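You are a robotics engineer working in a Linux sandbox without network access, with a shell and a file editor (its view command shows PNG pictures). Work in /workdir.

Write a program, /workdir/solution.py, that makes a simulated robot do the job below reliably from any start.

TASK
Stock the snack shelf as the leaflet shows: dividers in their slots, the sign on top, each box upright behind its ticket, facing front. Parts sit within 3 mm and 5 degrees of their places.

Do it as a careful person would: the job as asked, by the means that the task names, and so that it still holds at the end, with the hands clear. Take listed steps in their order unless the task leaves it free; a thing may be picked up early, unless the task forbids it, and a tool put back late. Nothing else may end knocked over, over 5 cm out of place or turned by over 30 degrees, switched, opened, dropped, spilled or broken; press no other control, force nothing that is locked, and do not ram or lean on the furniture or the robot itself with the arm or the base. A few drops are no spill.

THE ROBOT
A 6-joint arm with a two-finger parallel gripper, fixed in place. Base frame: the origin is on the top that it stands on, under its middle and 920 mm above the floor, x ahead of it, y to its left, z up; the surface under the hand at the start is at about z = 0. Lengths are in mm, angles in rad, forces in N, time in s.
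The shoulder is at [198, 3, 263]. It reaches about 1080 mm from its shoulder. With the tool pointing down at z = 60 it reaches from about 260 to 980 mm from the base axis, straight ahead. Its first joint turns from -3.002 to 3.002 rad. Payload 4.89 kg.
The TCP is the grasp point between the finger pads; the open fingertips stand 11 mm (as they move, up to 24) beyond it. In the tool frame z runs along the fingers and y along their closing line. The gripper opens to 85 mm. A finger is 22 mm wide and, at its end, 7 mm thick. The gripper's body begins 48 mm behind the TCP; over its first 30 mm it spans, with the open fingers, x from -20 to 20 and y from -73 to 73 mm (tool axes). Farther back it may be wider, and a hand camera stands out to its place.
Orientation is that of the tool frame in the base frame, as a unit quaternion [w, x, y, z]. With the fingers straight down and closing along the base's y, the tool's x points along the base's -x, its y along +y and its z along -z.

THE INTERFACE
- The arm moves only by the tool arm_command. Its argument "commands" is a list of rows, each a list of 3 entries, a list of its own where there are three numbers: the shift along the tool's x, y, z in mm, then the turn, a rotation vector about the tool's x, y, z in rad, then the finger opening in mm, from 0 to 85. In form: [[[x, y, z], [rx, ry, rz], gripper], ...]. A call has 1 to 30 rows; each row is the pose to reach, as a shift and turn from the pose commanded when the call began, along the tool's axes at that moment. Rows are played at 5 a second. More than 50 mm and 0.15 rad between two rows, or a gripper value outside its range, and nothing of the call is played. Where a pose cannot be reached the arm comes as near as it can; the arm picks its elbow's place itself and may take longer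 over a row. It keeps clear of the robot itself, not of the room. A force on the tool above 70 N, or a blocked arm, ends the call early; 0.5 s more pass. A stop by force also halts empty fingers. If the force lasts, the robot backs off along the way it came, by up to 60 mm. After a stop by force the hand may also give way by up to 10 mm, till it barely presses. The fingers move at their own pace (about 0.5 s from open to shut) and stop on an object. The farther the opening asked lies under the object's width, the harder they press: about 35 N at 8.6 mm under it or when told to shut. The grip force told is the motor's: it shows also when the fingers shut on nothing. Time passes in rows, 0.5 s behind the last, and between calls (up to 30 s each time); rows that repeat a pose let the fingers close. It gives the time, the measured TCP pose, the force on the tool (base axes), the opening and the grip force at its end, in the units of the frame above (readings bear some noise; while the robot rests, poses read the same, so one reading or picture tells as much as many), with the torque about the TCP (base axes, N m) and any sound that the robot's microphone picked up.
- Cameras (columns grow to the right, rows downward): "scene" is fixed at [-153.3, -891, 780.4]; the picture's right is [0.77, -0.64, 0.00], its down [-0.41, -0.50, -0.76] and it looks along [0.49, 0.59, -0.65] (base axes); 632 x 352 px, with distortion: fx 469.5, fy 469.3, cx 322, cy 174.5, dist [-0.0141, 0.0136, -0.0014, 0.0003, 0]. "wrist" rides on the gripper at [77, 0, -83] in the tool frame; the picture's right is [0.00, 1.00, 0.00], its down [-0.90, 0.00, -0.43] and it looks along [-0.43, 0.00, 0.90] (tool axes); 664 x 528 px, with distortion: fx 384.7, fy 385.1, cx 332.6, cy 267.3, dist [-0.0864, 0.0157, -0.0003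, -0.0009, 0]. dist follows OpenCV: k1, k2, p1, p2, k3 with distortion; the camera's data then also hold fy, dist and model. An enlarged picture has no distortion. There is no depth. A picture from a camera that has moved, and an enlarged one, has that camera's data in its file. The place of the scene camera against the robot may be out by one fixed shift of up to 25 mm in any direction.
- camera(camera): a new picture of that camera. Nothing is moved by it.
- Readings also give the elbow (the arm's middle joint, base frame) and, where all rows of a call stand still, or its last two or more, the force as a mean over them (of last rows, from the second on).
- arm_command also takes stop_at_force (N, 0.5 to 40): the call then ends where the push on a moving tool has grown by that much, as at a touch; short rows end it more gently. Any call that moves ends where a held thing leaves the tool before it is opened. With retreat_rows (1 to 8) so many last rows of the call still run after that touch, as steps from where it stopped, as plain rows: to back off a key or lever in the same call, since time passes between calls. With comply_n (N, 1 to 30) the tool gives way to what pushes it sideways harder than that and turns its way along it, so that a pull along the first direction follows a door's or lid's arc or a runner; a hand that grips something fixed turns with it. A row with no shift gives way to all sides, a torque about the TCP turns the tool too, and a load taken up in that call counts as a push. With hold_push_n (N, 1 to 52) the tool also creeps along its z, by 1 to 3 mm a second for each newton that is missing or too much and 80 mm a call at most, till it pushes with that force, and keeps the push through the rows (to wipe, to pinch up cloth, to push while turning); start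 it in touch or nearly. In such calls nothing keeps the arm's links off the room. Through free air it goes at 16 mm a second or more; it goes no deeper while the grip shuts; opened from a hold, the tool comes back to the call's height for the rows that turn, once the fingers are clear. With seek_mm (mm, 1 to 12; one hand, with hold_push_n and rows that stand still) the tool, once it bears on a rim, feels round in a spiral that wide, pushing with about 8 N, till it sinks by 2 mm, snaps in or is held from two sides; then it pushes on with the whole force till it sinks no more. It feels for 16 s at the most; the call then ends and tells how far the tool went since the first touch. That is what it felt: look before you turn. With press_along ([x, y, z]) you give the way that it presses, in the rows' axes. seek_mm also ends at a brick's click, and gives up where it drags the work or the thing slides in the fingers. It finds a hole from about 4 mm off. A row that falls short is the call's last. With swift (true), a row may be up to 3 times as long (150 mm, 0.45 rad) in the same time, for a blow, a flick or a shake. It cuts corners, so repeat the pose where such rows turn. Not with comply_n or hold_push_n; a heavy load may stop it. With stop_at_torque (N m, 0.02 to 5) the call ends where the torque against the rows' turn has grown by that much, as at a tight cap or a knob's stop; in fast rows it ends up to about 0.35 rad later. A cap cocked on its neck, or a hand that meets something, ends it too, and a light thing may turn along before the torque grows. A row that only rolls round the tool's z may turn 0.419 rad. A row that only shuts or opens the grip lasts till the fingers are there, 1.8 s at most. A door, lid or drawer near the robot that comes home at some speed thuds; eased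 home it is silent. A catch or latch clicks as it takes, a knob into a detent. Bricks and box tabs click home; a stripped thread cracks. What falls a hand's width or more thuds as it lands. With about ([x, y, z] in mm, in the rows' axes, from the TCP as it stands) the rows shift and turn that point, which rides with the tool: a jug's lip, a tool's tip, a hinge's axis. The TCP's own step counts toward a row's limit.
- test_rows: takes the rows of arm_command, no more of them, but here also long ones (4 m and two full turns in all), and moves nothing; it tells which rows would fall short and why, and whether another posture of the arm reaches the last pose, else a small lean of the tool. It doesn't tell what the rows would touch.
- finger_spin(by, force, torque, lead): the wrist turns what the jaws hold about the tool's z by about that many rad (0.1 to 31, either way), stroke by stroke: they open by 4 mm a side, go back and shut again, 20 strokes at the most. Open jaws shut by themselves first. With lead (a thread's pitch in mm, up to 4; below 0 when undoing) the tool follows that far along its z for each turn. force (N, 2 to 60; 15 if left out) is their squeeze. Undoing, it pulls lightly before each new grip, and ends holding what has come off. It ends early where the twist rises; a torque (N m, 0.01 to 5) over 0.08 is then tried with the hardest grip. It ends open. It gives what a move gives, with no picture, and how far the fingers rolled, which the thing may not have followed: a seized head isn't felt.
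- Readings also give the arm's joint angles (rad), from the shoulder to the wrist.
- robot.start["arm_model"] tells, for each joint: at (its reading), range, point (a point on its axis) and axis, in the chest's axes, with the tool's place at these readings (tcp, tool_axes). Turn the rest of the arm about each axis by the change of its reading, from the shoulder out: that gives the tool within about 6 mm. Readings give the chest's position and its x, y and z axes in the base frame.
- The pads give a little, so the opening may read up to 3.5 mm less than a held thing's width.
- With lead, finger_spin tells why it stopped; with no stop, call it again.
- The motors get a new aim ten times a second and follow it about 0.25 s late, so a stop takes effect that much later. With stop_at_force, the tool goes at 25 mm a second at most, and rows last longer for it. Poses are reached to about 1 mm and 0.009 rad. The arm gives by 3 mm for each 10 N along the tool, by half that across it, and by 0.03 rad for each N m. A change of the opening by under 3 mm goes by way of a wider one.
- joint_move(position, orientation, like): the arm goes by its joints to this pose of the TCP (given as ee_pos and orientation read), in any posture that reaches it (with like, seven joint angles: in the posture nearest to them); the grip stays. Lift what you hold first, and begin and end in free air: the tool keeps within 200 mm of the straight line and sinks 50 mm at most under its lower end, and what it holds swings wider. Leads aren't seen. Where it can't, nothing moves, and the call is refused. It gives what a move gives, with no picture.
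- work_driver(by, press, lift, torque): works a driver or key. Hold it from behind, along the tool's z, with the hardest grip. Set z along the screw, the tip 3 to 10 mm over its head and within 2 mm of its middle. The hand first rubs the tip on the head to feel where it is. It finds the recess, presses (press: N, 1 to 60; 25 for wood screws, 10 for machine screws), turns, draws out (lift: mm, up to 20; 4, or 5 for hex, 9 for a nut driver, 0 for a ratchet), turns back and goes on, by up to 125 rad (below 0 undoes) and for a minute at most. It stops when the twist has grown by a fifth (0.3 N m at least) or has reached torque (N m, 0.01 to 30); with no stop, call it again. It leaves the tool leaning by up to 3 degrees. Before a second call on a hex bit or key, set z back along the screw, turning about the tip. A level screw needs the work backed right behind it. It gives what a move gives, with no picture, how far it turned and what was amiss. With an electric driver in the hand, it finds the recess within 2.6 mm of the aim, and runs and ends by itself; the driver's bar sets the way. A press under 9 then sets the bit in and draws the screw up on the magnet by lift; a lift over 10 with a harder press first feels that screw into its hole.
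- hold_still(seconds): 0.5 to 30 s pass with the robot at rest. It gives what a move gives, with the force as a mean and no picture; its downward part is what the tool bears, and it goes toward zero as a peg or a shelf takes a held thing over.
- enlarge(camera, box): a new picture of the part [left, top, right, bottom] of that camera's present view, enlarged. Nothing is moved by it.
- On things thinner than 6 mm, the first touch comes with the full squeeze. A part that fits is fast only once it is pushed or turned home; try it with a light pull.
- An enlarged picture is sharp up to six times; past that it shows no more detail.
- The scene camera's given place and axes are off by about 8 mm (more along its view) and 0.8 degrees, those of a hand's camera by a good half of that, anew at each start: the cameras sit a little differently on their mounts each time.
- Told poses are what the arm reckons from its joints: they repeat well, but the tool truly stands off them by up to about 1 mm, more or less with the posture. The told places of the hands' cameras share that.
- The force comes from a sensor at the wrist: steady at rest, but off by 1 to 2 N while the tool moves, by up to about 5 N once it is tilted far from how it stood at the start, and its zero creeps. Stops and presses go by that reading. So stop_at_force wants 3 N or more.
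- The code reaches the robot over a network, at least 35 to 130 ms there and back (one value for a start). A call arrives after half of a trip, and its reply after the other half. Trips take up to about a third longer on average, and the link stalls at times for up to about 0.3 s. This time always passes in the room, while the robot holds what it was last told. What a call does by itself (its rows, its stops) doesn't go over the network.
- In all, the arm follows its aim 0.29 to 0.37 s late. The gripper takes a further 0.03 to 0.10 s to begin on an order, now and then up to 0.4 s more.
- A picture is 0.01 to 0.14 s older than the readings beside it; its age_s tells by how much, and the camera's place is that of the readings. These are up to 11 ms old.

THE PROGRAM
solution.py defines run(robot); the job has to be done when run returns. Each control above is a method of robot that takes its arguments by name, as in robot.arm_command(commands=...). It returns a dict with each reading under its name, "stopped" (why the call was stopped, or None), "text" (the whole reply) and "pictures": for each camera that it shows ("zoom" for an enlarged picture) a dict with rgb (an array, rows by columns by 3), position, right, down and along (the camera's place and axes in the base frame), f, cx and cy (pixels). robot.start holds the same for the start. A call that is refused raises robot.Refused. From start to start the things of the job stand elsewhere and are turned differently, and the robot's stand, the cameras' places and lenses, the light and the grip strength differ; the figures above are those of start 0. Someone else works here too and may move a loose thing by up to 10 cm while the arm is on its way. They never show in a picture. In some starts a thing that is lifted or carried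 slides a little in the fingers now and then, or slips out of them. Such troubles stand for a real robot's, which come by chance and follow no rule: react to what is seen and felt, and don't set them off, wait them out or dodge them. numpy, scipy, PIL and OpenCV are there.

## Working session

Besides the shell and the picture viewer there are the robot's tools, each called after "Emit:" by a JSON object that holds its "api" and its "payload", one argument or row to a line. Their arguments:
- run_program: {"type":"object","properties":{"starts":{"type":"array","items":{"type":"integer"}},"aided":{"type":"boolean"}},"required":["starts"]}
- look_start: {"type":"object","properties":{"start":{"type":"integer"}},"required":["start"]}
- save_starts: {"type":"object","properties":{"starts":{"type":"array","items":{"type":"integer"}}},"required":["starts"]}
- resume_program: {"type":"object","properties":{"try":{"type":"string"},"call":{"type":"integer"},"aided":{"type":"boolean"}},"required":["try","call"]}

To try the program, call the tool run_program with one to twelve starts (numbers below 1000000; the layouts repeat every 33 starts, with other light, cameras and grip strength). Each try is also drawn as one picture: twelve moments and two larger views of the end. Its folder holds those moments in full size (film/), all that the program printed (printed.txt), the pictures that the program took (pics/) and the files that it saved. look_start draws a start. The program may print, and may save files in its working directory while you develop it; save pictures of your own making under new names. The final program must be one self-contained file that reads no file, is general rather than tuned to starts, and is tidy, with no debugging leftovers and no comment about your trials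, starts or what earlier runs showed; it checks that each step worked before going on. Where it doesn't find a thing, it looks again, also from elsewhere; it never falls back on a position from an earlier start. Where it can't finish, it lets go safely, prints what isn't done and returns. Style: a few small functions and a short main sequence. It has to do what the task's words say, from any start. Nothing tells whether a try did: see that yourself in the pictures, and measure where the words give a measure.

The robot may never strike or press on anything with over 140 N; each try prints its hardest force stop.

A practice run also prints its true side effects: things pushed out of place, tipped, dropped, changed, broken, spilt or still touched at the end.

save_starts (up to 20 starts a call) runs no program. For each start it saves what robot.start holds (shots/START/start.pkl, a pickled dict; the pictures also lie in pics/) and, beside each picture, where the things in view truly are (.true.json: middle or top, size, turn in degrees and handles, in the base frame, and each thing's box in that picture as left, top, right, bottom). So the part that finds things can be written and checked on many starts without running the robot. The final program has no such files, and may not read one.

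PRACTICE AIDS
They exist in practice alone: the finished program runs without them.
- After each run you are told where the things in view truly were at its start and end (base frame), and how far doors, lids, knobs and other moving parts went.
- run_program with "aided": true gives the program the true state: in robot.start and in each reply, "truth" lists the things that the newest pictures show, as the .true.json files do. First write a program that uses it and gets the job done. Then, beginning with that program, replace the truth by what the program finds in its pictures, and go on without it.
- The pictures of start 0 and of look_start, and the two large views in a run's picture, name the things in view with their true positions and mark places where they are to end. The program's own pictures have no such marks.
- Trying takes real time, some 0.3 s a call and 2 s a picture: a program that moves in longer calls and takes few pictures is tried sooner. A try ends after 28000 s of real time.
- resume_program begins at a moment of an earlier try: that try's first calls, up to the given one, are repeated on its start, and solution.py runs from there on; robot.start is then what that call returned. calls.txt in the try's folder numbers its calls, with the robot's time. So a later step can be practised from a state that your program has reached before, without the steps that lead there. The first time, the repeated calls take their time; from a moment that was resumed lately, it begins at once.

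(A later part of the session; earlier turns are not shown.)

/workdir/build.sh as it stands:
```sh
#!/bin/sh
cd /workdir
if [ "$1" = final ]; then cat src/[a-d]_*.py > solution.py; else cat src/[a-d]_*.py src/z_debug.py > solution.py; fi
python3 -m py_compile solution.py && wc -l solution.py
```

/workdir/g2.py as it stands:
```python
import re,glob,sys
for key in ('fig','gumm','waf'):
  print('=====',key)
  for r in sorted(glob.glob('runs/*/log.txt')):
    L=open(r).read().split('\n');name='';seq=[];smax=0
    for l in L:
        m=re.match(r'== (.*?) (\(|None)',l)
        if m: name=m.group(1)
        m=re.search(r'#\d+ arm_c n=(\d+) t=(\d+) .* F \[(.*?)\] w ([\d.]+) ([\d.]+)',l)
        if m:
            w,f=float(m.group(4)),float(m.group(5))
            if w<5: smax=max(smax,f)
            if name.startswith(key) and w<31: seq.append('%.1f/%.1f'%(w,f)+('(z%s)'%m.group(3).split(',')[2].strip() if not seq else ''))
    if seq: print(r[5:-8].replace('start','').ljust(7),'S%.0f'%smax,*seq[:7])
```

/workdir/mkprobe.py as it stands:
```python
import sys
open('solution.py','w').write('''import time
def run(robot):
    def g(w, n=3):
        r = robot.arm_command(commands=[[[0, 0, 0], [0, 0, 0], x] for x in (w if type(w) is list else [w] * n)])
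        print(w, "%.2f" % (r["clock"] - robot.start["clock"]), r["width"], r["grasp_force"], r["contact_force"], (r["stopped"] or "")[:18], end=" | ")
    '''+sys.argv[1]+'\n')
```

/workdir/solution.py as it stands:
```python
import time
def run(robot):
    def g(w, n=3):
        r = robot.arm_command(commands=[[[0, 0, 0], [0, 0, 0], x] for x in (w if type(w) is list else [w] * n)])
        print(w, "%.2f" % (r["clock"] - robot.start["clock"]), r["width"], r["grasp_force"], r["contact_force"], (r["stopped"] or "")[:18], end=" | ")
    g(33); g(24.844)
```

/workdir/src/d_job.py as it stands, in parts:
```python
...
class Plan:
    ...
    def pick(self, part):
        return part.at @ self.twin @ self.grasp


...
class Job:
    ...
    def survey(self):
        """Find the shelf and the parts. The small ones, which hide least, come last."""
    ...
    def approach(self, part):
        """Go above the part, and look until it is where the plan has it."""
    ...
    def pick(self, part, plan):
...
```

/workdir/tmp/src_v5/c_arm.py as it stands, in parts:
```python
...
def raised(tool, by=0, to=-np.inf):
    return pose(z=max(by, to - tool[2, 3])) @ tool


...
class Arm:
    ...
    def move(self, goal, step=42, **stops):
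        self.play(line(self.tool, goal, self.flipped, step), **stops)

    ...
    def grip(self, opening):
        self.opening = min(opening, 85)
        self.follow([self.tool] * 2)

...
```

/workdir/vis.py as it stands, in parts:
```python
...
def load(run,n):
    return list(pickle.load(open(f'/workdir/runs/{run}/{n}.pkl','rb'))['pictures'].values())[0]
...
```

Emit:
{"api": "resume_program", "payload": {
  "try": "031_start32",
  "call": 420
}}

```text
start 32: the program ran to its end; ended at 730 s after 2 calls; force stops 0; side effects: snack fig broken; snack fig is still touched; picture: runs/038_start32/film.png
truly, at the start (base frame, mm): stepped snack shelf middle [363.0, -24.0, 56.0], turned -92.0 degrees; gummy box middle [286.0, 436.0, 34.0], turned -90.0 degrees; shelf divider middle [283.0, 362.0, 30.0], turned -92.0 degrees; mint box middle [353.0, 308.0, 39.0], turned -91.0 degrees; shelf divider middle [282.0, 332.0, 30.0], turned -92.0 degrees; shelf divider middle [295.0, -423.0, 30.0], turned -91.0 degrees; fig roll box middle [367.0, -372.0, 41.0], turned -94.0 degrees; shelf divider middle [295.0, -393.0, 30.0], turned -91.0 degrees; almond box middle [366.0, -486.0, 38.0], turned -90.0 degrees; pretzel box middle [430.0, 419.0, 54.0], turned -93.0 degrees; shelf divider middle [280.0, 303.0, 30.0], turned -92.0 degrees; wafer box middle [358.0, 422.0, 52.0], turned -95.0 degrees; shelf divider middle [279.0, 273.0, 30.0], turned -92.0 degrees; cocoa box middle [438.0, -487.0, 56.0], turned -89.0 degrees; shelf divider middle [295.0, -363.0, 30.0], turned -91.0 degrees; oat box middle [294.0, -497.0, 50.0], turned -89.0 degrees
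truly, at the end (base frame, mm): stepped snack shelf middle [363.0, -24.0, 56.0], turned -92.0 degrees; gummy box middle [315.0, 147.0, 52.0], turned -92.0 degrees; shelf divider middle [303.0, -142.0, 34.0], turned 88.0 degrees; mint box middle [313.0, 74.0, 57.0], turned -92.0 degrees; toffee box middle [308.0, -7.0, 55.0], turned -92.0 degrees; shelf divider middle [385.0, 4.0, 90.0], turned -92.0 degrees; fig roll box middle [367.0, -370.0, 41.0], turned -94.0 degrees; shelf divider middle [387.0, 79.0, 90.0], turned -92.0 degrees; almond box middle [366.0, -484.0, 38.0], turned -90.0 degrees; pretzel box middle [388.0, 127.0, 128.0], turned -92.0 degrees; wafer box middle [386.0, 41.0, 126.0], turned -92.0 degrees; shelf divider middle [308.0, -45.0, 34.0], turned -92.0 degrees; cocoa box middle [384.0, -35.0, 130.0], turned -92.0 degrees; shelf divider middle [381.0, -76.0, 90.0], turned -92.0 degrees; oat box middle [381.0, -107.0, 124.0], turned -92.0 degrees; shelf divider middle [379.0, -139.0, 90.0], turned -92.0 degrees
33 1.60 33.1 0.0 [0.7, 0.2, -0.7]  | 24.844 3.50 24.8 0.2 [0.6, 0.0, -1.0] stopped in row 3:  |
```

```bash
cd /workdir; python3 mkprobe.py "g(25.5); g(44); g(24.844)"
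```

```text
(no output)
```

Emit:
{"api": "resume_program", "payload": {
  "try": "031_start32",
  "call": 420
}}

```text
start 32: the program ran to its end; ended at 731 s after 3 calls; force stops 0; side effects: snack fig is still touched; picture: runs/039_start32/film.png
truly, at the start (base frame, mm): stepped snack shelf middle [363.0, -24.0, 56.0], turned -92.0 degrees; gummy box middle [286.0, 436.0, 34.0], turned -90.0 degrees; shelf divider middle [283.0, 362.0, 30.0], turned -92.0 degrees; mint box middle [353.0, 308.0, 39.0], turned -91.0 degrees; shelf divider middle [282.0, 332.0, 30.0], turned -92.0 degrees; shelf divider middle [295.0, -423.0, 30.0], turned -91.0 degrees; fig roll box middle [367.0, -372.0, 41.0], turned -94.0 degrees; shelf divider middle [295.0, -393.0, 30.0], turned -91.0 degrees; almond box middle [366.0, -486.0, 38.0], turned -90.0 degrees; pretzel box middle [430.0, 419.0, 54.0], turned -93.0 degrees; shelf divider middle [280.0, 303.0, 30.0], turned -92.0 degrees; wafer box middle [358.0, 422.0, 52.0], turned -95.0 degrees; shelf divider middle [279.0, 273.0, 30.0], turned -92.0 degrees; cocoa box middle [438.0, -487.0, 56.0], turned -89.0 degrees; shelf divider middle [295.0, -363.0, 30.0], turned -91.0 degrees; oat box middle [294.0, -497.0, 50.0], turned -89.0 degrees
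truly, at the end (base frame, mm): stepped snack shelf middle [363.0, -24.0, 56.0], turned -92.0 degrees; gummy box middle [315.0, 147.0, 52.0], turned -92.0 degrees; shelf divider middle [303.0, -142.0, 34.0], turned 88.0 degrees; mint box middle [313.0, 74.0, 57.0], turned -92.0 degrees; toffee box middle [308.0, -7.0, 55.0], turned -92.0 degrees; shelf divider middle [385.0, 4.0, 90.0], turned -92.0 degrees; fig roll box middle [367.0, -370.0, 41.0], turned -94.0 degrees; shelf divider middle [387.0, 79.0, 90.0], turned -92.0 degrees; almond box middle [366.0, -484.0, 38.0], turned -90.0 degrees; pretzel box middle [388.0, 127.0, 128.0], turned -92.0 degrees; wafer box middle [386.0, 41.0, 126.0], turned -92.0 degrees; shelf divider middle [308.0, -45.0, 34.0], turned -92.0 degrees; cocoa box middle [384.0, -35.0, 130.0], turned -92.0 degrees; shelf divider middle [381.0, -76.0, 90.0], turned -92.0 degrees; oat box middle [381.0, -107.0, 124.0], turned -92.0 degrees; shelf divider middle [379.0, -139.0, 90.0], turned -92.0 degrees
25.5 1.60 26.5 2.9 [0.6, 0.3, 0.6]  | 44 3.20 43.9 0.1 [0.8, 0.3, -0.6]  | 24.844 4.70 25.9 2.8 [0.8, 0.3, 0.4]  |
```

```bash
cd /workdir; python3 mkprobe.py "g(24.3); g(44); g(24.844)"
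```

```text
(no output)
```

Emit:
{"api": "resume_program", "payload": {
  "try": "031_start32",
  "call": 420
}}

```text
start 32: the program ran to its end; ended at 731 s after 3 calls; force stops 0; side effects: snack fig is still touched; picture: runs/040_start32/film.png
truly, at the start (base frame, mm): stepped snack shelf middle [363.0, -24.0, 56.0], turned -92.0 degrees; gummy box middle [286.0, 436.0, 34.0], turned -90.0 degrees; shelf divider middle [283.0, 362.0, 30.0], turned -92.0 degrees; mint box middle [353.0, 308.0, 39.0], turned -91.0 degrees; shelf divider middle [282.0, 332.0, 30.0], turned -92.0 degrees; shelf divider middle [295.0, -423.0, 30.0], turned -91.0 degrees; fig roll box middle [367.0, -372.0, 41.0], turned -94.0 degrees; shelf divider middle [295.0, -393.0, 30.0], turned -91.0 degrees; almond box middle [366.0, -486.0, 38.0], turned -90.0 degrees; pretzel box middle [430.0, 419.0, 54.0], turned -93.0 degrees; shelf divider middle [280.0, 303.0, 30.0], turned -92.0 degrees; wafer box middle [358.0, 422.0, 52.0], turned -95.0 degrees; shelf divider middle [279.0, 273.0, 30.0], turned -92.0 degrees; cocoa box middle [438.0, -487.0, 56.0], turned -89.0 degrees; shelf divider middle [295.0, -363.0, 30.0], turned -91.0 degrees; oat box middle [294.0, -497.0, 50.0], turned -89.0 degrees
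truly, at the end (base frame, mm): stepped snack shelf middle [363.0, -24.0, 56.0], turned -92.0 degrees; gummy box middle [315.0, 147.0, 52.0], turned -92.0 degrees; shelf divider middle [303.0, -142.0, 34.0], turned 88.0 degrees; mint box middle [313.0, 74.0, 57.0], turned -92.0 degrees; toffee box middle [308.0, -7.0, 55.0], turned -92.0 degrees; shelf divider middle [385.0, 4.0, 90.0], turned -92.0 degrees; fig roll box middle [367.0, -370.0, 41.0], turned -94.0 degrees; shelf divider middle [387.0, 79.0, 90.0], turned -92.0 degrees; almond box middle [366.0, -484.0, 38.0], turned -90.0 degrees; pretzel box middle [388.0, 127.0, 128.0], turned -92.0 degrees; wafer box middle [386.0, 41.0, 126.0], turned -92.0 degrees; shelf divider middle [308.0, -45.0, 34.0], turned -92.0 degrees; cocoa box middle [384.0, -35.0, 130.0], turned -92.0 degrees; shelf divider middle [381.0, -76.0, 90.0], turned -92.0 degrees; oat box middle [381.0, -107.0, 124.0], turned -92.0 degrees; shelf divider middle [379.0, -139.0, 90.0], turned -92.0 degrees
24.3 1.60 25.6 3.8 [0.5, 0.3, 0.2]  | 44 3.20 44.5 0.1 [0.7, 0.3, -0.6]  | 24.844 4.70 25.6 4.0 [0.8, 0.1, 1.0]  |
```

```bash
cd /workdir; python3 mkprobe.py "robot.arm_command(commands=[[[0,0,-6],[0,0,0],44]]*2); g(24.844)"
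```

```text
(no output)
```

Emit:
{"api": "resume_program", "payload": {
  "try": "031_start32",
  "call": 420
}}

```text
start 32: the program ran to its end; ended at 729 s after 2 calls; force stops 0; side effects: snack fig is still touched; picture: runs/041_start32/film.png
truly, at the start (base frame, mm): stepped snack shelf middle [363.0, -24.0, 56.0], turned -92.0 degrees; gummy box middle [286.0, 436.0, 34.0], turned -90.0 degrees; shelf divider middle [283.0, 362.0, 30.0], turned -92.0 degrees; mint box middle [353.0, 308.0, 39.0], turned -91.0 degrees; shelf divider middle [282.0, 332.0, 30.0], turned -92.0 degrees; shelf divider middle [295.0, -423.0, 30.0], turned -91.0 degrees; fig roll box middle [367.0, -372.0, 41.0], turned -94.0 degrees; shelf divider middle [295.0, -393.0, 30.0], turned -91.0 degrees; almond box middle [366.0, -486.0, 38.0], turned -90.0 degrees; pretzel box middle [430.0, 419.0, 54.0], turned -93.0 degrees; shelf divider middle [280.0, 303.0, 30.0], turned -92.0 degrees; wafer box middle [358.0, 422.0, 52.0], turned -95.0 degrees; shelf divider middle [279.0, 273.0, 30.0], turned -92.0 degrees; cocoa box middle [438.0, -487.0, 56.0], turned -89.0 degrees; shelf divider middle [295.0, -363.0, 30.0], turned -91.0 degrees; oat box middle [294.0, -497.0, 50.0], turned -89.0 degrees
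truly, at the end (base frame, mm): stepped snack shelf middle [363.0, -24.0, 56.0], turned -92.0 degrees; gummy box middle [315.0, 147.0, 52.0], turned -92.0 degrees; shelf divider middle [303.0, -142.0, 34.0], turned 88.0 degrees; mint box middle [313.0, 74.0, 57.0], turned -92.0 degrees; toffee box middle [308.0, -7.0, 55.0], turned -92.0 degrees; shelf divider middle [385.0, 4.0, 90.0], turned -92.0 degrees; fig roll box middle [367.0, -370.0, 41.0], turned -94.0 degrees; shelf divider middle [387.0, 79.0, 90.0], turned -92.0 degrees; almond box middle [366.0, -484.0, 38.0], turned -90.0 degrees; pretzel box middle [388.0, 127.0, 128.0], turned -92.0 degrees; wafer box middle [386.0, 41.0, 126.0], turned -92.0 degrees; shelf divider middle [308.0, -45.0, 34.0], turned -92.0 degrees; cocoa box middle [384.0, -35.0, 130.0], turned -92.0 degrees; shelf divider middle [381.0, -76.0, 90.0], turned -92.0 degrees; oat box middle [381.0, -107.0, 124.0], turned -92.0 degrees; shelf divider middle [379.0, -139.0, 90.0], turned -92.0 degrees
24.844 2.80 25.6 4.2 [0.7, 0.6, 0.1]  |
```

```bash
cd /workdir; cat > solution.py <<'E'
def run(robot):
    t = robot.start["clock"]
    def g(w, x=0.0):
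        r = robot.arm_command(commands=[[[x, 0, 0], [0, 0, 0], w]])
        print(w, "%.2f" % (r["clock"] - t), r["width"], r["grasp_force"], r["contact_force"], r["ft_torque"], (r["stopped"] or "")[:18], r.get("sound") or "")
        return r
    r = g(24.844, 0.6); print(r["text"])
    g(24.844, 0.1); g(24.844, 0.1)
    for w in (24, 23, 22):
        g(44); g(w)
E
```

```text
(no output)
```

Emit:
{"api": "resume_program", "payload": {
  "try": "031_start32",
  "call": 420
}}

```text
start 32: the program ran to its end; ended at 737 s after 9 calls; force stops 0; side effects: snack fig broken; picture: runs/042_start32/film.png
truly, at the start (base frame, mm): stepped snack shelf middle [363.0, -24.0, 56.0], turned -92.0 degrees; gummy box middle [286.0, 436.0, 34.0], turned -90.0 degrees; shelf divider middle [283.0, 362.0, 30.0], turned -92.0 degrees; mint box middle [353.0, 308.0, 39.0], turned -91.0 degrees; shelf divider middle [282.0, 332.0, 30.0], turned -92.0 degrees; shelf divider middle [295.0, -423.0, 30.0], turned -91.0 degrees; fig roll box middle [367.0, -372.0, 41.0], turned -94.0 degrees; shelf divider middle [295.0, -393.0, 30.0], turned -91.0 degrees; almond box middle [366.0, -486.0, 38.0], turned -90.0 degrees; pretzel box middle [430.0, 419.0, 54.0], turned -93.0 degrees; shelf divider middle [280.0, 303.0, 30.0], turned -92.0 degrees; wafer box middle [358.0, 422.0, 52.0], turned -95.0 degrees; shelf divider middle [279.0, 273.0, 30.0], turned -92.0 degrees; cocoa box middle [438.0, -487.0, 56.0], turned -89.0 degrees; shelf divider middle [295.0, -363.0, 30.0], turned -91.0 degrees; oat box middle [294.0, -497.0, 50.0], turned -89.0 degrees
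truly, at the end (base frame, mm): stepped snack shelf middle [363.0, -24.0, 56.0], turned -92.0 degrees; gummy box middle [315.0, 147.0, 52.0], turned -92.0 degrees; shelf divider middle [303.0, -142.0, 34.0], turned 88.0 degrees; mint box middle [313.0, 74.0, 57.0], turned -92.0 degrees; toffee box middle [308.0, -7.0, 55.0], turned -92.0 degrees; shelf divider middle [385.0, 4.0, 90.0], turned -92.0 degrees; fig roll box middle [367.0, -371.0, 41.0], turned -94.0 degrees; shelf divider middle [387.0, 79.0, 90.0], turned -92.0 degrees; almond box middle [366.0, -484.0, 38.0], turned -90.0 degrees; pretzel box middle [388.0, 127.0, 128.0], turned -92.0 degrees; wafer box middle [386.0, 41.0, 126.0], turned -92.0 degrees; shelf divider middle [308.0, -45.0, 34.0], turned -92.0 degrees; cocoa box middle [384.0, -35.0, 130.0], turned -92.0 degrees; shelf divider middle [381.0, -76.0, 90.0], turned -92.0 degrees; oat box middle [381.0, -107.0, 124.0], turned -92.0 degrees; shelf divider middle [379.0, -139.0, 90.0], turned -92.0 degrees
24.844 1.20 20.9 18.8 [0.8, 0.2, -0.4] [-0.01, 0.11, 0.03]  
clock: 727.1
ee_pos: [366.4, -369.2, 62.8]
orientation: [-0.002, -0.683, 0.731, 0.001]
contact_force: [0.8, 0.2, -0.4]
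ft_torque: [-0.01, 0.11, 0.03]
width: 20.9
grasp_force: 18.8
joint angles: [-1.159, 0.728, 0.0, 1.625, -0.791, -1.574, 0.482]
elbow: [179.8, -256.0, 581.0]
joints allow a turn about the tool's z of: [2.443, -3.491]
chest position: [-0.1, 0.2, 262.9]
chest axes: [[1.0, 0.0, 0.0], [0.0, 1.0, 0.0], [0.0, 0.0, 1.0]]
24.844 2.00 24.8 0.0 [0.3, 0.4, -0.7] [-0.07, 0.01, 0.05] stopped in row 1:  
24.844 3.00 24.8 0.3 [0.6, 0.4, -0.6] [-0.07, 0.04, 0.04]  
44 4.20 43.9 0.1 [0.2, 0.5, -0.8] [-0.09, 0.01, 0.05]  
24 5.40 24.5 0.8 [0.1, 0.2, -0.2] [-0.03, 0.0, 0.03]  
44 6.60 43.9 0.0 [0.3, 0.2, -0.5] [-0.05, 0.03, 0.04]  
23 7.80 23.6 1.7 [0.7, -0.2, 0.5] [-0.07, 0.07, 0.04]  
44 9.00 44.5 0.1 [0.5, 0.2, -0.6] [-0.07, 0.07, 0.03]  
22 11.10 22.3 0.0 [0.5, -0.3, -1.0] [0.02, 0.05, 0.01] stopped in row 1:
```

```bash
cd /workdir; python3 g2.py | grep "^0[01]\|===" | cut -c1-70; cat > solution.py <<'E'
def run(robot):
    def g(w, x=0.0, n=1):
        return robot.arm_command(commands=[[[x, 0, 0], [0, 0, 0], w]] * n)
    for w in (23, 22, 21, 20, 19, 18, 17, 16, 15, 14, 13, 12):
        out = []
        for k in range(3):
            r = g(w); q = g(w, n=3)
            out.append("%.1f/%.1f>%.1f/%.1f%s" % (r["width"], r["grasp_force"], q["width"], q["grasp_force"], "L" * bool(r["stopped"] or q["stopped"])))
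            g(44)
        r = g(27.2); g(44)
        print(w, *out, "check %.1f/%.1f" % (r["width"], r["grasp_force"]))
        if r["grasp_force"] < 0.7: break
E
```

```text
===== fig
014_4   S28 23.1/6.6(z2.1) 23.1/6.7 23.1/6.5 23.1/6.8 23.1/6.3
014_5   S24 22.7/8.3(z1.0) 23.2/6.9 23.2/6.5 23.2/7.1 23.2/6.9 23.2/6.
017_3   S29 24.8/5.7(z2.7) 24.8/5.5 24.8/5.7 24.8/5.4 24.8/5.6
017_6   S26 24.9/5.1(z1.0) 24.9/5.2 24.9/5.3 24.9/5.2 24.9/5.0
018_0   S32 24.8/5.6(z2.0) 24.8/5.7 24.8/5.6 24.8/5.2 24.8/5.3 24.8/5.
018_13  S23 25.2/4.4(z2.4) 25.2/4.6 25.2/4.3 25.2/4.7 25.2/4.9 25.2/4.
018_25  S36 24.4/5.9(z2.2) 24.4/6.4 24.4/6.0 24.4/6.1 24.4/5.8
===== gumm
014_4   S28 23.1/7.0(z1.2) 23.1/6.7 23.1/6.8 23.1/6.7 23.1/6.7
014_5   S24 23.2/8.0(z0.5) 23.2/7.3 23.2/7.9 23.2/7.5 23.2/8.3
017_3   S29 23.7/7.0(z1.2) 23.7/7.1 23.7/7.1 23.7/7.1 23.7/7.0
017_6   S26 23.9/6.3(z3.0) 23.9/6.3 23.9/5.9 23.9/6.0 23.9/6.0
018_0   S32 24.0/5.6(z0.6) 24.0/5.0 24.0/5.6 24.0/6.0 24.0/5.4
018_1   S24 24.4/6.8(z0.1) 24.4/6.7 24.4/7.0 24.4/6.2 24.4/6.6
018_12  S21 24.8/5.7(z0.7) 24.8/5.4 24.8/5.5 24.8/5.5 24.8/5.2
018_13  S23 24.9/6.2(z1.9) 24.9/6.0 24.9/5.9 24.9/5.8 24.9/5.8
018_25  S36 24.1/7.1(z2.0) 24.1/6.5 24.1/6.4 24.1/6.2 24.1/5.9
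018_7   S37 24.1/6.6(z0.7) 24.1/6.7 24.1/6.4 24.1/6.7 24.1/7.0
===== waf
014_4   S28 25.7/11.8(z0.4) 25.7/11.8 25.7/11.5 25.7/11.8 25.7/12.3 25
014_5   S24 24.4/12.8(z3.1) 24.4/12.1 24.4/12.5 24.4/13.2 24.4/12.9 24
017_3   S29 29.6/4.9(z0.5) 29.6/5.5 29.6/4.6 29.6/5.2 29.6/4.4 29.6/4.
017_6   S26 29.6/4.3(z0.4) 29.6/4.4 29.6/3.8 29.6/4.6 29.6/4.4 29.6/4.
018_0   S32 29.6/4.8(z1.3) 29.6/4.5 29.6/4.5 29.6/5.3 29.6/4.8 29.6/4.
018_1   S24 29.6/3.8(z0.7) 29.6/3.2 29.6/3.8 29.6/3.5 29.6/3.4 29.6/3.
018_12  S21 29.4/3.6(z0.6) 29.4/3.0 29.4/3.0 29.4/2.2 29.4/3.2
018_13  S23 29.6/3.6(z1.5) 29.6/3.7 29.6/3.0 29.6/3.3 29.6/3.0 29.6/3.
018_25  S36 29.6/5.1(z1.0) 29.6/5.3 29.6/5.5 29.6/5.2 29.6/4.6 29.6/4.
018_7   S37 29.7/5.1(z0.3) 29.7/5.1 29.7/5.0 29.7/5.0 29.7/4.8 29.7/5.
```

Emit:
{"api": "resume_program", "payload": {
  "try": "031_start32",
  "call": 420
}}

```text
start 32: the program ran to its end; ended at 782 s after 44 calls; force stops 0; side effects: none; picture: runs/043_start32/film.png
truly, at the start (base frame, mm): stepped snack shelf middle [363.0, -24.0, 56.0], turned -92.0 degrees; gummy box middle [286.0, 436.0, 34.0], turned -90.0 degrees; shelf divider middle [283.0, 362.0, 30.0], turned -92.0 degrees; mint box middle [353.0, 308.0, 39.0], turned -91.0 degrees; shelf divider middle [282.0, 332.0, 30.0], turned -92.0 degrees; shelf divider middle [295.0, -423.0, 30.0], turned -91.0 degrees; fig roll box middle [367.0, -372.0, 41.0], turned -94.0 degrees; shelf divider middle [295.0, -393.0, 30.0], turned -91.0 degrees; almond box middle [366.0, -486.0, 38.0], turned -90.0 degrees; pretzel box middle [430.0, 419.0, 54.0], turned -93.0 degrees; shelf divider middle [280.0, 303.0, 30.0], turned -92.0 degrees; wafer box middle [358.0, 422.0, 52.0],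 turned -95.0 degrees; shelf divider middle [279.0, 273.0, 30.0], turned -92.0 degrees; cocoa box middle [438.0, -487.0, 56.0], turned -89.0 degrees; shelf divider middle [295.0, -363.0, 30.0], turned -91.0 degrees; oat box middle [294.0, -497.0, 50.0], turned -89.0 degrees
truly, at the end (base frame, mm): stepped snack shelf middle [363.0, -24.0, 56.0], turned -92.0 degrees; gummy box middle [315.0, 147.0, 52.0], turned -92.0 degrees; shelf divider middle [303.0, -142.0, 34.0], turned 88.0 degrees; mint box middle [313.0, 74.0, 57.0], turned -92.0 degrees; toffee box middle [308.0, -7.0, 55.0], turned -92.0 degrees; shelf divider middle [385.0, 4.0, 90.0], turned -92.0 degrees; fig roll box middle [367.0, -371.0, 41.0], turned -94.0 degrees; shelf divider middle [387.0, 79.0, 90.0], turned -92.0 degrees; almond box middle [366.0, -484.0, 38.0], turned -90.0 degrees; pretzel box middle [388.0, 127.0, 128.0], turned -92.0 degrees; wafer box middle [386.0, 41.0, 126.0], turned -92.0 degrees; shelf divider middle [308.0, -45.0, 34.0], turned -92.0 degrees; cocoa box middle [384.0, -35.0, 130.0], turned -92.0 degrees; shelf divider middle [381.0, -76.0, 90.0], turned -92.0 degrees; oat box middle [381.0, -107.0, 124.0], turned -92.0 degrees; shelf divider middle [379.0, -139.0, 90.0], turned -92.0 degrees
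23 24.8/5.0>24.8/5.4 24.8/6.1>24.8/6.1 25.2/5.2>25.2/5.0 check 27.5/1.6
22 24.5/5.7>24.5/6.5 23.9/6.4>23.9/6.3 23.9/6.4>23.9/6.6 check 25.9/2.1
21 23.2/7.5>23.2/6.5 23.2/6.9>23.2/6.9 23.2/7.1>23.2/6.9 check 27.2/1.3
20 22.3/7.2>22.3/7.3 22.9/7.6>22.9/7.3 22.9/6.9>22.9/7.1 check 27.5/0.5
```

```bash
cd /workdir; cat > solution.py <<'E'
def run(robot):
    def g(w, x=0.0, n=1):
        return robot.arm_command(commands=[[[x, 0, 0], [0, 0, 0], w]] * n)
    for w in (20, 19, 18, 17, 16, 15, 14, 13, 12, 10):
        out = []
        for k in range(3):
            r = g(w); q = g(w, n=8)
            out.append("%.1f/%.1f>%.1f/%.1f%s" % (r["width"], r["grasp_force"], q["width"], q["grasp_force"], "L" * bool(r["stopped"] or q["stopped"])))
            g(44)
        r = g(22); g(44)
        print(w, *out, "check %.1f/%.1f" % (r["width"], r["grasp_force"]))
        if r["grasp_force"] < 4.2: break
E
```

```text
(no output)
```

Emit:
{"api": "resume_program", "payload": {
  "try": "031_start32",
  "call": 420
}}

```text
start 32: the program ran to its end; ended at 760 s after 22 calls; force stops 0; side effects: snack fig broken; picture: runs/044_start32/film.png
truly, at the start (base frame, mm): stepped snack shelf middle [363.0, -24.0, 56.0], turned -92.0 degrees; gummy box middle [286.0, 436.0, 34.0], turned -90.0 degrees; shelf divider middle [283.0, 362.0, 30.0], turned -92.0 degrees; mint box middle [353.0, 308.0, 39.0], turned -91.0 degrees; shelf divider middle [282.0, 332.0, 30.0], turned -92.0 degrees; shelf divider middle [295.0, -423.0, 30.0], turned -91.0 degrees; fig roll box middle [367.0, -372.0, 41.0], turned -94.0 degrees; shelf divider middle [295.0, -393.0, 30.0], turned -91.0 degrees; almond box middle [366.0, -486.0, 38.0], turned -90.0 degrees; pretzel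 box middle [430.0, 419.0, 54.0], turned -93.0 degrees; shelf divider middle [280.0, 303.0, 30.0], turned -92.0 degrees; wafer box middle [358.0, 422.0, 52.0], turned -95.0 degrees; shelf divider middle [279.0, 273.0, 30.0], turned -92.0 degrees; cocoa box middle [438.0, -487.0, 56.0], turned -89.0 degrees; shelf divider middle [295.0, -363.0, 30.0], turned -91.0 degrees; oat box middle [294.0, -497.0, 50.0], turned -89.0 degrees
truly, at the end (base frame, mm): stepped snack shelf middle [363.0, -24.0, 56.0], turned -92.0 degrees; gummy box middle [315.0, 147.0, 52.0], turned -92.0 degrees; shelf divider middle [303.0, -142.0, 34.0], turned 88.0 degrees; mint box middle [313.0, 74.0, 57.0], turned -92.0 degrees; toffee box middle [308.0, -7.0, 55.0], turned -92.0 degrees; shelf divider middle [385.0, 4.0, 90.0], turned -92.0 degrees; fig roll box middle [367.0, -371.0, 41.0], turned -94.0 degrees; shelf divider middle [387.0, 79.0, 90.0], turned -92.0 degrees; almond box middle [366.0, -484.0, 38.0], turned -90.0 degrees; pretzel box middle [388.0, 127.0, 128.0], turned -92.0 degrees; wafer box middle [386.0, 41.0, 126.0], turned -92.0 degrees; shelf divider middle [308.0, -45.0, 34.0], turned -92.0 degrees; cocoa box middle [384.0, -35.0, 130.0], turned -92.0 degrees; shelf divider middle [381.0, -76.0, 90.0], turned -92.0 degrees; oat box middle [381.0, -107.0, 124.0], turned -92.0 degrees; shelf divider middle [379.0, -139.0, 90.0], turned -92.0 degrees
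20 22.9/7.4>22.9/7.8 22.9/7.5>22.9/7.1 22.0/8.1>22.0/7.5 check 23.2/4.7
19 21.6/8.0>21.6/8.6 22.0/7.0>22.0/7.7 21.2/8.3>21.2/8.8 check 23.2/3.3
```

```bash
cd /workdir; cat > tmp/probe_grip.py <<'E'

import json
def run(robot):
    job = Job(robot); job.survey(); arm = job.arm; rec = dict(S=arm.stiffness * 11)
    def g(w, n=1):
        r = robot.arm_command(commands=[[[0, 0, 0], [0, 0, 0], float(w)]] * n)
        return r["clock"], r["width"], r["grasp_force"], bool(r["stopped"])
    for name, cmds in PLAN:
        part = next(p for p in job.parts if p.name == name)
        plan = job.approach(part); grasp = plan.pick(part); arm.opening = 44
        arm.move(raised(grasp, to=arm.tool[2, 3]), 15); arm.move(grasp, 5, stop_at_force=6)
        rec[name] = out = []
        for w in cmds:
            t = g(44)[0]
            out.append((float(w), t, g(w), g(w, 2)))
            if name == "wafers" and out[-1][3][1] < 28.6 and out[-1][3][2] < 2: break
        arm.grip(44); arm.move(raised(arm.tool, 100))
        json.dump(rec, open("rec.json", "w"))
PLAN = [("cheese bites", np.arange(29.4, 27, -0.04)), ("cocoa", np.arange(29.4, 27, -0.04)), ("wafers", np.arange(28.15, 27, -0.04))]
E
./build.sh final; cat tmp/probe_grip.py >> solution.py; cat > g3.py <<'E'
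import json,glob,sys
for f in sorted(glob.glob(f'runs/{sys.argv[1]}*/rec.json')):
    r=json.load(open(f));print(f,'S',round(r.pop('S'),1))
    for k,v in r.items():
        print(' ',k)
        for i in range(0,len(v),5):
            print('   %.2f'%v[i][0],*['%.1f/%.1f'%tuple(a[1:3])+('>%.1f/%.1f'%tuple(b[1:3]) if abs(a[1]-b[1])>.1 or abs(a[2]-b[2])>1.2 else '')+'L'*(a[3] or b[3]) for w,t,a,b in v[i:i+5]])
E
```

```text
1219 solution.py
```

Emit:
{"api": "run_program", "payload": {
  "starts": [51],
  "aided": true
}}

```text
start 51: the program ran to its end; ended at 561 s after 452 calls; force stops 0; side effects: none; picture: runs/045_start51/film.png
truly, at the start (base frame, mm): stepped snack shelf middle [345.0, 35.0, 56.0], turned -86.0 degrees; gummy box middle [284.0, 455.0, 34.0], turned -79.0 degrees; shelf divider middle [296.0, 382.0, 30.0], turned -81.0 degrees; mint box middle [375.0, 343.0, 39.0], turned -80.0 degrees; shelf divider middle [301.0, 353.0, 30.0], turned -81.0 degrees; toffee box middle [444.0, 339.0, 37.0], turned -120.0 degrees; shelf divider middle [284.0, -308.0, 30.0], turned -94.0 degrees; fig roll box middle [373.0, -256.0, 41.0], turned 99.0 degrees; shelf divider middle [286.0, -278.0, 30.0], turned -94.0 degrees; almond box middle [351.0, -376.0, 38.0], turned -93.0 degrees; pretzel box middle [428.0, 467.0, 54.0], turned -82.0 degrees; shelf divider middle [306.0, 323.0, 30.0], turned -81.0 degrees; wafer box middle [357.0, 456.0, 52.0], turned -84.0 degrees; shelf divider middle [311.0, 293.0, 30.0], turned -81.0 degrees; cocoa box middle [422.0, -381.0, 56.0], turned -92.0 degrees; shelf divider middle [288.0, -248.0, 30.0], turned -94.0 degrees
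truly, at the end (base frame, mm): stepped snack shelf middle [345.0, 35.0, 56.0], turned -86.0 degrees; gummy box middle [284.0, 455.0, 34.0], turned -79.0 degrees; shelf divider middle [296.0, 382.0, 30.0], turned -81.0 degrees; mint box middle [375.0, 343.0, 39.0], turned -80.0 degrees; shelf divider middle [301.0, 353.0, 30.0], turned -81.0 degrees; toffee box middle [444.0, 339.0, 37.0], turned -120.0 degrees; shelf divider middle [284.0, -308.0, 30.0], turned -94.0 degrees; fig roll box middle [373.0, -257.0, 41.0], turned 99.0 degrees; shelf divider middle [286.0, -278.0, 30.0], turned -94.0 degrees; almond box middle [351.0, -376.0, 38.0], turned -93.0 degrees; pretzel box middle [428.0, 467.0, 54.0], turned -82.0 degrees; shelf divider middle [306.0, 323.0, 30.0], turned -81.0 degrees; wafer box middle [358.0, 456.0, 52.0], turned -84.0 degrees; shelf divider middle [311.0, 293.0, 30.0], turned -81.0 degrees; cocoa box middle [423.0, -380.0, 56.0], turned -93.0 degrees; shelf divider middle [288.0, -248.0, 30.0], turned -94.0 degrees
```

```bash
cd /workdir; python3 g3.py 045
```

```text
runs/045_start51/rec.json S 34.5
  cheese bites
   29.40 30.0/2.7 30.0/0.4 30.0/3.0 30.0/0.8 30.0/3.7
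   29.20 30.0/0.7 30.0/3.4 30.0/1.0 30.0/3.5 30.0/3.9
   29.00 30.0/3.8 30.0/4.3 30.0/3.6 30.0/4.1 30.0/4.4
   28.80 30.0/4.2 30.0/4.0 30.0/4.8 30.0/4.4 30.0/4.3
   28.60 30.0/4.2 30.0/4.0 30.0/4.4 30.0/4.5 30.0/4.3
   28.40 30.0/3.9 30.0/4.4 30.0/4.4 30.0/4.3 29.6/7.7
   28.20 30.0/5.1 30.0/5.5 30.0/4.3 30.0/5.2 30.0/5.5
   28.00 29.6/8.0 30.0/5.2 29.6/7.3 29.6/8.7 29.6/8.6
   27.80 29.6/9.2 29.6/9.2 29.6/8.7 29.6/8.2 29.6/8.9
   27.60 29.6/7.9 29.6/8.2 29.6/8.0 29.6/8.0 29.6/8.2
   27.40 29.6/8.7 29.6/8.8 29.6/8.7 29.6/8.4 29.6/8.1
   27.20 29.6/8.2 29.6/8.8 29.6/8.2 29.6/8.3 29.6/7.8
  cocoa
   29.40 29.6/1.4 29.6/0.7>30.0/0.8 30.0/0.3 29.6/1.6 29.6/1.2
   29.20 30.0/0.6 29.6/2.2 29.6/0.9 29.6/1.0>30.0/0.6 29.6/1.9
   29.00 29.6/1.0 29.2/2.0>29.2/3.3 29.6/1.2 29.2/2.7 29.6/1.6
   28.80 29.2/2.5 29.6/1.7 29.2/3.0 29.6/1.4 29.2/2.8
   28.60 29.2/3.1 29.6/2.0 29.2/3.2 29.2/3.4 29.2/3.5
   28.40 29.2/3.9 28.8/7.7 29.2/3.4 29.2/4.0 29.2/4.0
   28.20 29.2/4.0 29.2/4.1 29.2/4.4 29.2/4.6 29.2/3.7
   28.00 29.2/4.0 29.2/4.5 29.2/3.9 29.2/4.2 29.2/4.4
   27.80 29.2/4.3 29.2/4.0 29.2/4.6 29.2/3.9 29.2/4.0
   27.60 29.2/3.7 29.2/4.3 29.2/4.1 28.4/3.7L 28.4/4.0
   27.40 28.4/3.8 28.4/4.4 28.4/4.2 28.4/4.3 28.4/4.6
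   27.20 28.4/3.5>28.4/4.7 28.4/3.9 28.4/3.9 28.4/3.9 28.4/3.9
  wafers
   28.15 29.6/3.5 29.6/4.6 29.6/4.5 29.6/4.1 29.6/4.6
   27.95 29.6/4.5 29.6/3.9 29.6/4.5 28.0/1.9L
```

```bash
cd /workdir; ./lg.sh 022_start20 wafers cocoa 130 | grep "#" | sed -n 4,12p; echo; ./lg.sh 022_start20 gummies mints 130 | head -12; grep -h "w 2[2-9]\.[0-9] " runs/022_start20/log.txt | sed -e 's/.*#\([0-9]*\).* w \([0-9.]* [0-9.]*\).*/\1:\2/' | tr '\n' ' '; grep -n "pinch" tmp/src_v3/a_geometry.py | head -3; grep -A8 "^TIERS" tmp/src_v3/a_geometry.py
```

```text
 #297 n=16 t=541 [370.9, 416.4, 95.5] F [0.6, -0.3, -0.3] w 44.5 0.0 
 #298 n=3 t=543 [370.9, 416.5, 95.7] F [0.1, -0.2, -0.8] w 28.1 0.9 stopped in row 3: the held thing left the tool; the commanded 
 #299 n=6 t=545 [370.9, 416.6, 155.7] F [0.0, -1.1, -1.1] w 28.1 1.2 
 #364 n=25 t=656 [369.4, 417.8, 239.3] F [0.4, -0.6, -0.3] w 60.8 0.2 
 #365 n=3 t=657 [371.2, 416.6, 170.8] F [0.3, 0.3, -0.6] w 60.8 0.1 
 #366 view 80
 #367 n=3 t=659 [371.7, 415.0, 171.0] F [0.1, 0.0, -0.3] w 44.7 0.1 
 #368 n=17 t=663 [371.5, 414.2, 95.4] F [0.2, -0.3, -0.5] w 44.7 0.0 
 #369 n=3 t=664 [371.5, 414.2, 95.5] F [0.4, -0.3, -0.6] w 28.1 1.4 

== gummies (308.6 427.0 64.2 | -98.0) real 943 cpu 74
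 #380 n=7 t=683 [368.2, 258.8, 339.6] F [0.2, 1.3, -1.9] w 28.3 0.9 
 #381 joint n=0 t=688 [368.3, 258.7, 339.8] F [0.4, 1.1, -0.5] w 28.1 0.1 heard: thud
 #382 test: would fall short: row 11, 12, 13 (row 11: the arm would meet the robot's body; short by 48.0 mm and 
 #383 test: would fall short: row 10, 11, 12 (row 10: the arm would meet the robot's body; short by 46.0 mm and 
 #384 test: would fall short: row 10, 11, 12 (row 10: the arm would meet the robot's body; short by 30.0 mm and 
 #385 test: would fall short: row 12, 13, 14 (row 12: the arm would meet the robot's body; short by 11.0 mm and 
 #386 test: would fall short: row 10, 11, 12 (row 10: the arm would meet the robot's body; short by 53.0 mm and 
!! TROUBLE gummies there is no way to take it
 #387 n=5 t=692 [368.6, 258.9, 379.6] F [0.8, 1.3, -1.3] w 28.1 0.1 
== mints (357.7 291.6 74.2 | -99.5) real 963 cpu 77
== gummies (308.6 427.0 64.2 | -98.0) real 1105 cpu 85
278:28.3 15.3 279:28.3 14.6 282:28.1 15.6 284:28.1 15.3 285:28.1 14.5 298:28.1 0.9 299:28.1 1.2 307:28.1 17.4 308:28.1 17.7 311:28.1 17.5 313:28.1 17.8 314:28.1 17.6 327:28.1 12.8 328:28.1 13.3 331:28.1 13.0 333:28.1 13.2 334:28.1 12.3 348:29.6 26.3 349:29.6 26.5 352:29.6 26.4 354:29.6 26.1 355:29.6 25.6 369:28.1 1.4 370:28.1 1.0 377:28.3 1.5 378:28.3 1.1 380:28.3 0.9 381:28.1 0.1 387:28.1 0.1 394:28.1 14.8 395:28.1 14.8 398:28.1 14.6 400:28.1 14.9 401:28.1 15.0 414:28.1 15.8 415:28.1 15.4 418:28.1 15.0 420:28.1 16.1 421:28.1 15.0 434:23.1 0.0 435:23.1 0.0 442:27.6 12.3 443:27.6 12.6 446:27.6 12.4 448:27.6 11.8 449:27.6 12.0 467:23.1 0.3 468:23.1 0.0 471:23.1 0.1 478:23.1 0.1 479:23.1 0.0 121:# label, how far the fingers may pinch the box without crushing it).
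147:    pinch: float = 9                              # how far the fingers close in on it
187:def make_box(name, width, height, hue, saturation, side, pinch, x, y, floor):
TIERS = [
    (20.3, 78, (-103.9, -29.3, 51.3, 113.9),
     [("pretzels", 88, 100, 217, 0.56, 1, 5), ("wafers", 66, 96, 50, 0.69, 1, 2),
      ("cocoa", 72, 104, 22, 0.46, 1, 5), ("oats", 54, 92, 182, 0.49, 1, 5),
      ("cheese bites", 78, 100, 3, 0.6, -1, 5)]),
    (-54.8, 22, (-137.9, -51.3, 23.3, 119.9),
     [("gummies", 54, 60, 343, 0.33, -1, 8), ("mints", 78, 70, 120, 0.39, -1, 5),
      ("toffee", 66, 66, 30, 0.7, -1, 5), ("fig rolls", 88, 74, 275, 0.41, -1, 7),
      ("almonds", 72, 68, 0, 0, 1, 5)]),
```

```bash
cd /workdir; cat > solution.py <<'E'
import numpy as np
def run(robot):
    rng = np.random.default_rng(2)
    def g(w, n=1, d=np.zeros(6)):
        return robot.arm_command(commands=[[d[:3].tolist(), d[3:].tolist(), w]] * n)
    out = []
    at = np.zeros(6)
    for k in range(60):
        w = 23.5 if k < 1 else 24.844
        r = g(w); q = g(w, 2)
        out.append("%.1f/%.1f" % (r["width"], r["grasp_force"]) + (">%.1f/%.1f" % (q["width"], q["grasp_force"])) * bool(abs(q["width"] - r["width"]) > .1))
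        if q["grasp_force"] < 0.7: break
        g(60)
        to = rng.uniform([-5, -1.5, -8, -0.012, -0.012, -0.03], [5, 1.5, 0, 0.012, 0.012, 0.03])
        g(44, 2, to - at); at = to
    print(*out, at.round(3))
E
```

```text
(no output)
```

Emit:
{"api": "resume_program", "payload": {
  "try": "031_start32",
  "call": 420
}}

```text
start 32: the program ran to its end; ended at 1018 s after 240 calls; force stops 0; side effects: none; picture: runs/046_start32/film.png
truly, at the start (base frame, mm): stepped snack shelf middle [363.0, -24.0, 56.0], turned -92.0 degrees; gummy box middle [286.0, 436.0, 34.0], turned -90.0 degrees; shelf divider middle [283.0, 362.0, 30.0], turned -92.0 degrees; mint box middle [353.0, 308.0, 39.0], turned -91.0 degrees; shelf divider middle [282.0, 332.0, 30.0], turned -92.0 degrees; shelf divider middle [295.0, -423.0, 30.0], turned -91.0 degrees; fig roll box middle [367.0, -372.0, 41.0], turned -94.0 degrees; shelf divider middle [295.0, -393.0, 30.0], turned -91.0 degrees; almond box middle [366.0, -486.0, 38.0], turned -90.0 degrees; pretzel box middle [430.0, 419.0, 54.0], turned -93.0 degrees; shelf divider middle [280.0, 303.0, 30.0], turned -92.0 degrees; wafer box middle [358.0, 422.0, 52.0], turned -95.0 degrees; shelf divider middle [279.0, 273.0, 30.0], turned -92.0 degrees; cocoa box middle [438.0, -487.0, 56.0], turned -89.0 degrees; shelf divider middle [295.0, -363.0, 30.0], turned -91.0 degrees; oat box middle [294.0, -497.0, 50.0], turned -89.0 degrees
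truly, at the end (base frame, mm): stepped snack shelf middle [363.0, -24.0, 56.0], turned -92.0 degrees; gummy box middle [315.0, 147.0, 52.0], turned -92.0 degrees; shelf divider middle [303.0, -142.0, 34.0], turned 88.0 degrees; mint box middle [313.0, 74.0, 57.0], turned -92.0 degrees; toffee box middle [308.0, -7.0, 55.0], turned -92.0 degrees; shelf divider middle [385.0, 4.0, 90.0], turned -92.0 degrees; fig roll box middle [366.0, -373.0, 41.0], turned -95.0 degrees; shelf divider middle [387.0, 79.0, 90.0], turned -92.0 degrees; almond box middle [366.0, -484.0, 38.0], turned -90.0 degrees; pretzel box middle [388.0, 127.0, 128.0], turned -92.0 degrees; wafer box middle [386.0, 41.0, 126.0], turned -92.0 degrees; shelf divider middle [308.0, -45.0, 34.0], turned -92.0 degrees; cocoa box middle [384.0, -35.0, 130.0], turned -92.0 degrees; shelf divider middle [381.0, -76.0, 90.0], turned -92.0 degrees; oat box middle [381.0, -107.0, 124.0], turned -92.0 degrees; shelf divider middle [379.0, -139.0, 90.0], turned -92.0 degrees
24.8/5.0 25.9/3.2 25.9/3.7 25.9/4.0 25.9/3.4 25.9/3.0 25.9/3.5 25.9/4.4 25.9/3.3 25.9/3.3 25.9/3.3 25.9/3.4 25.9/3.9 25.9/3.5 25.9/3.4 25.9/3.6 25.9/3.8 25.9/3.3 25.9/3.6 25.9/3.1 25.9/3.5 25.9/3.5 25.9/3.0 25.9/3.4 25.9/3.7 25.9/3.3 25.9/3.8 25.9/3.6 25.9/3.2 25.9/3.2 25.9/4.1 25.9/3.7 25.9/3.8 25.9/3.3 25.9/3.1 25.9/3.4 25.9/3.6 25.9/3.0 25.9/3.7 25.9/3.2 25.9/3.6 25.9/3.2 25.9/2.9 25.9/3.7 25.9/3.2 25.9/3.2 25.9/3.0 25.9/3.5 25.9/3.6 25.9/3.5 25.9/3.1 25.9/3.4 25.9/3.5 25.9/3.2 25.9/3.6 25.9/3.0 25.9/3.6 25.9/3.5 25.9/3.4 25.9/3.3 [ 2.159e+00 -1.370e-01 -5.744e+00  5.000e-03 -1.000e-03 -1.100e-02]
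```

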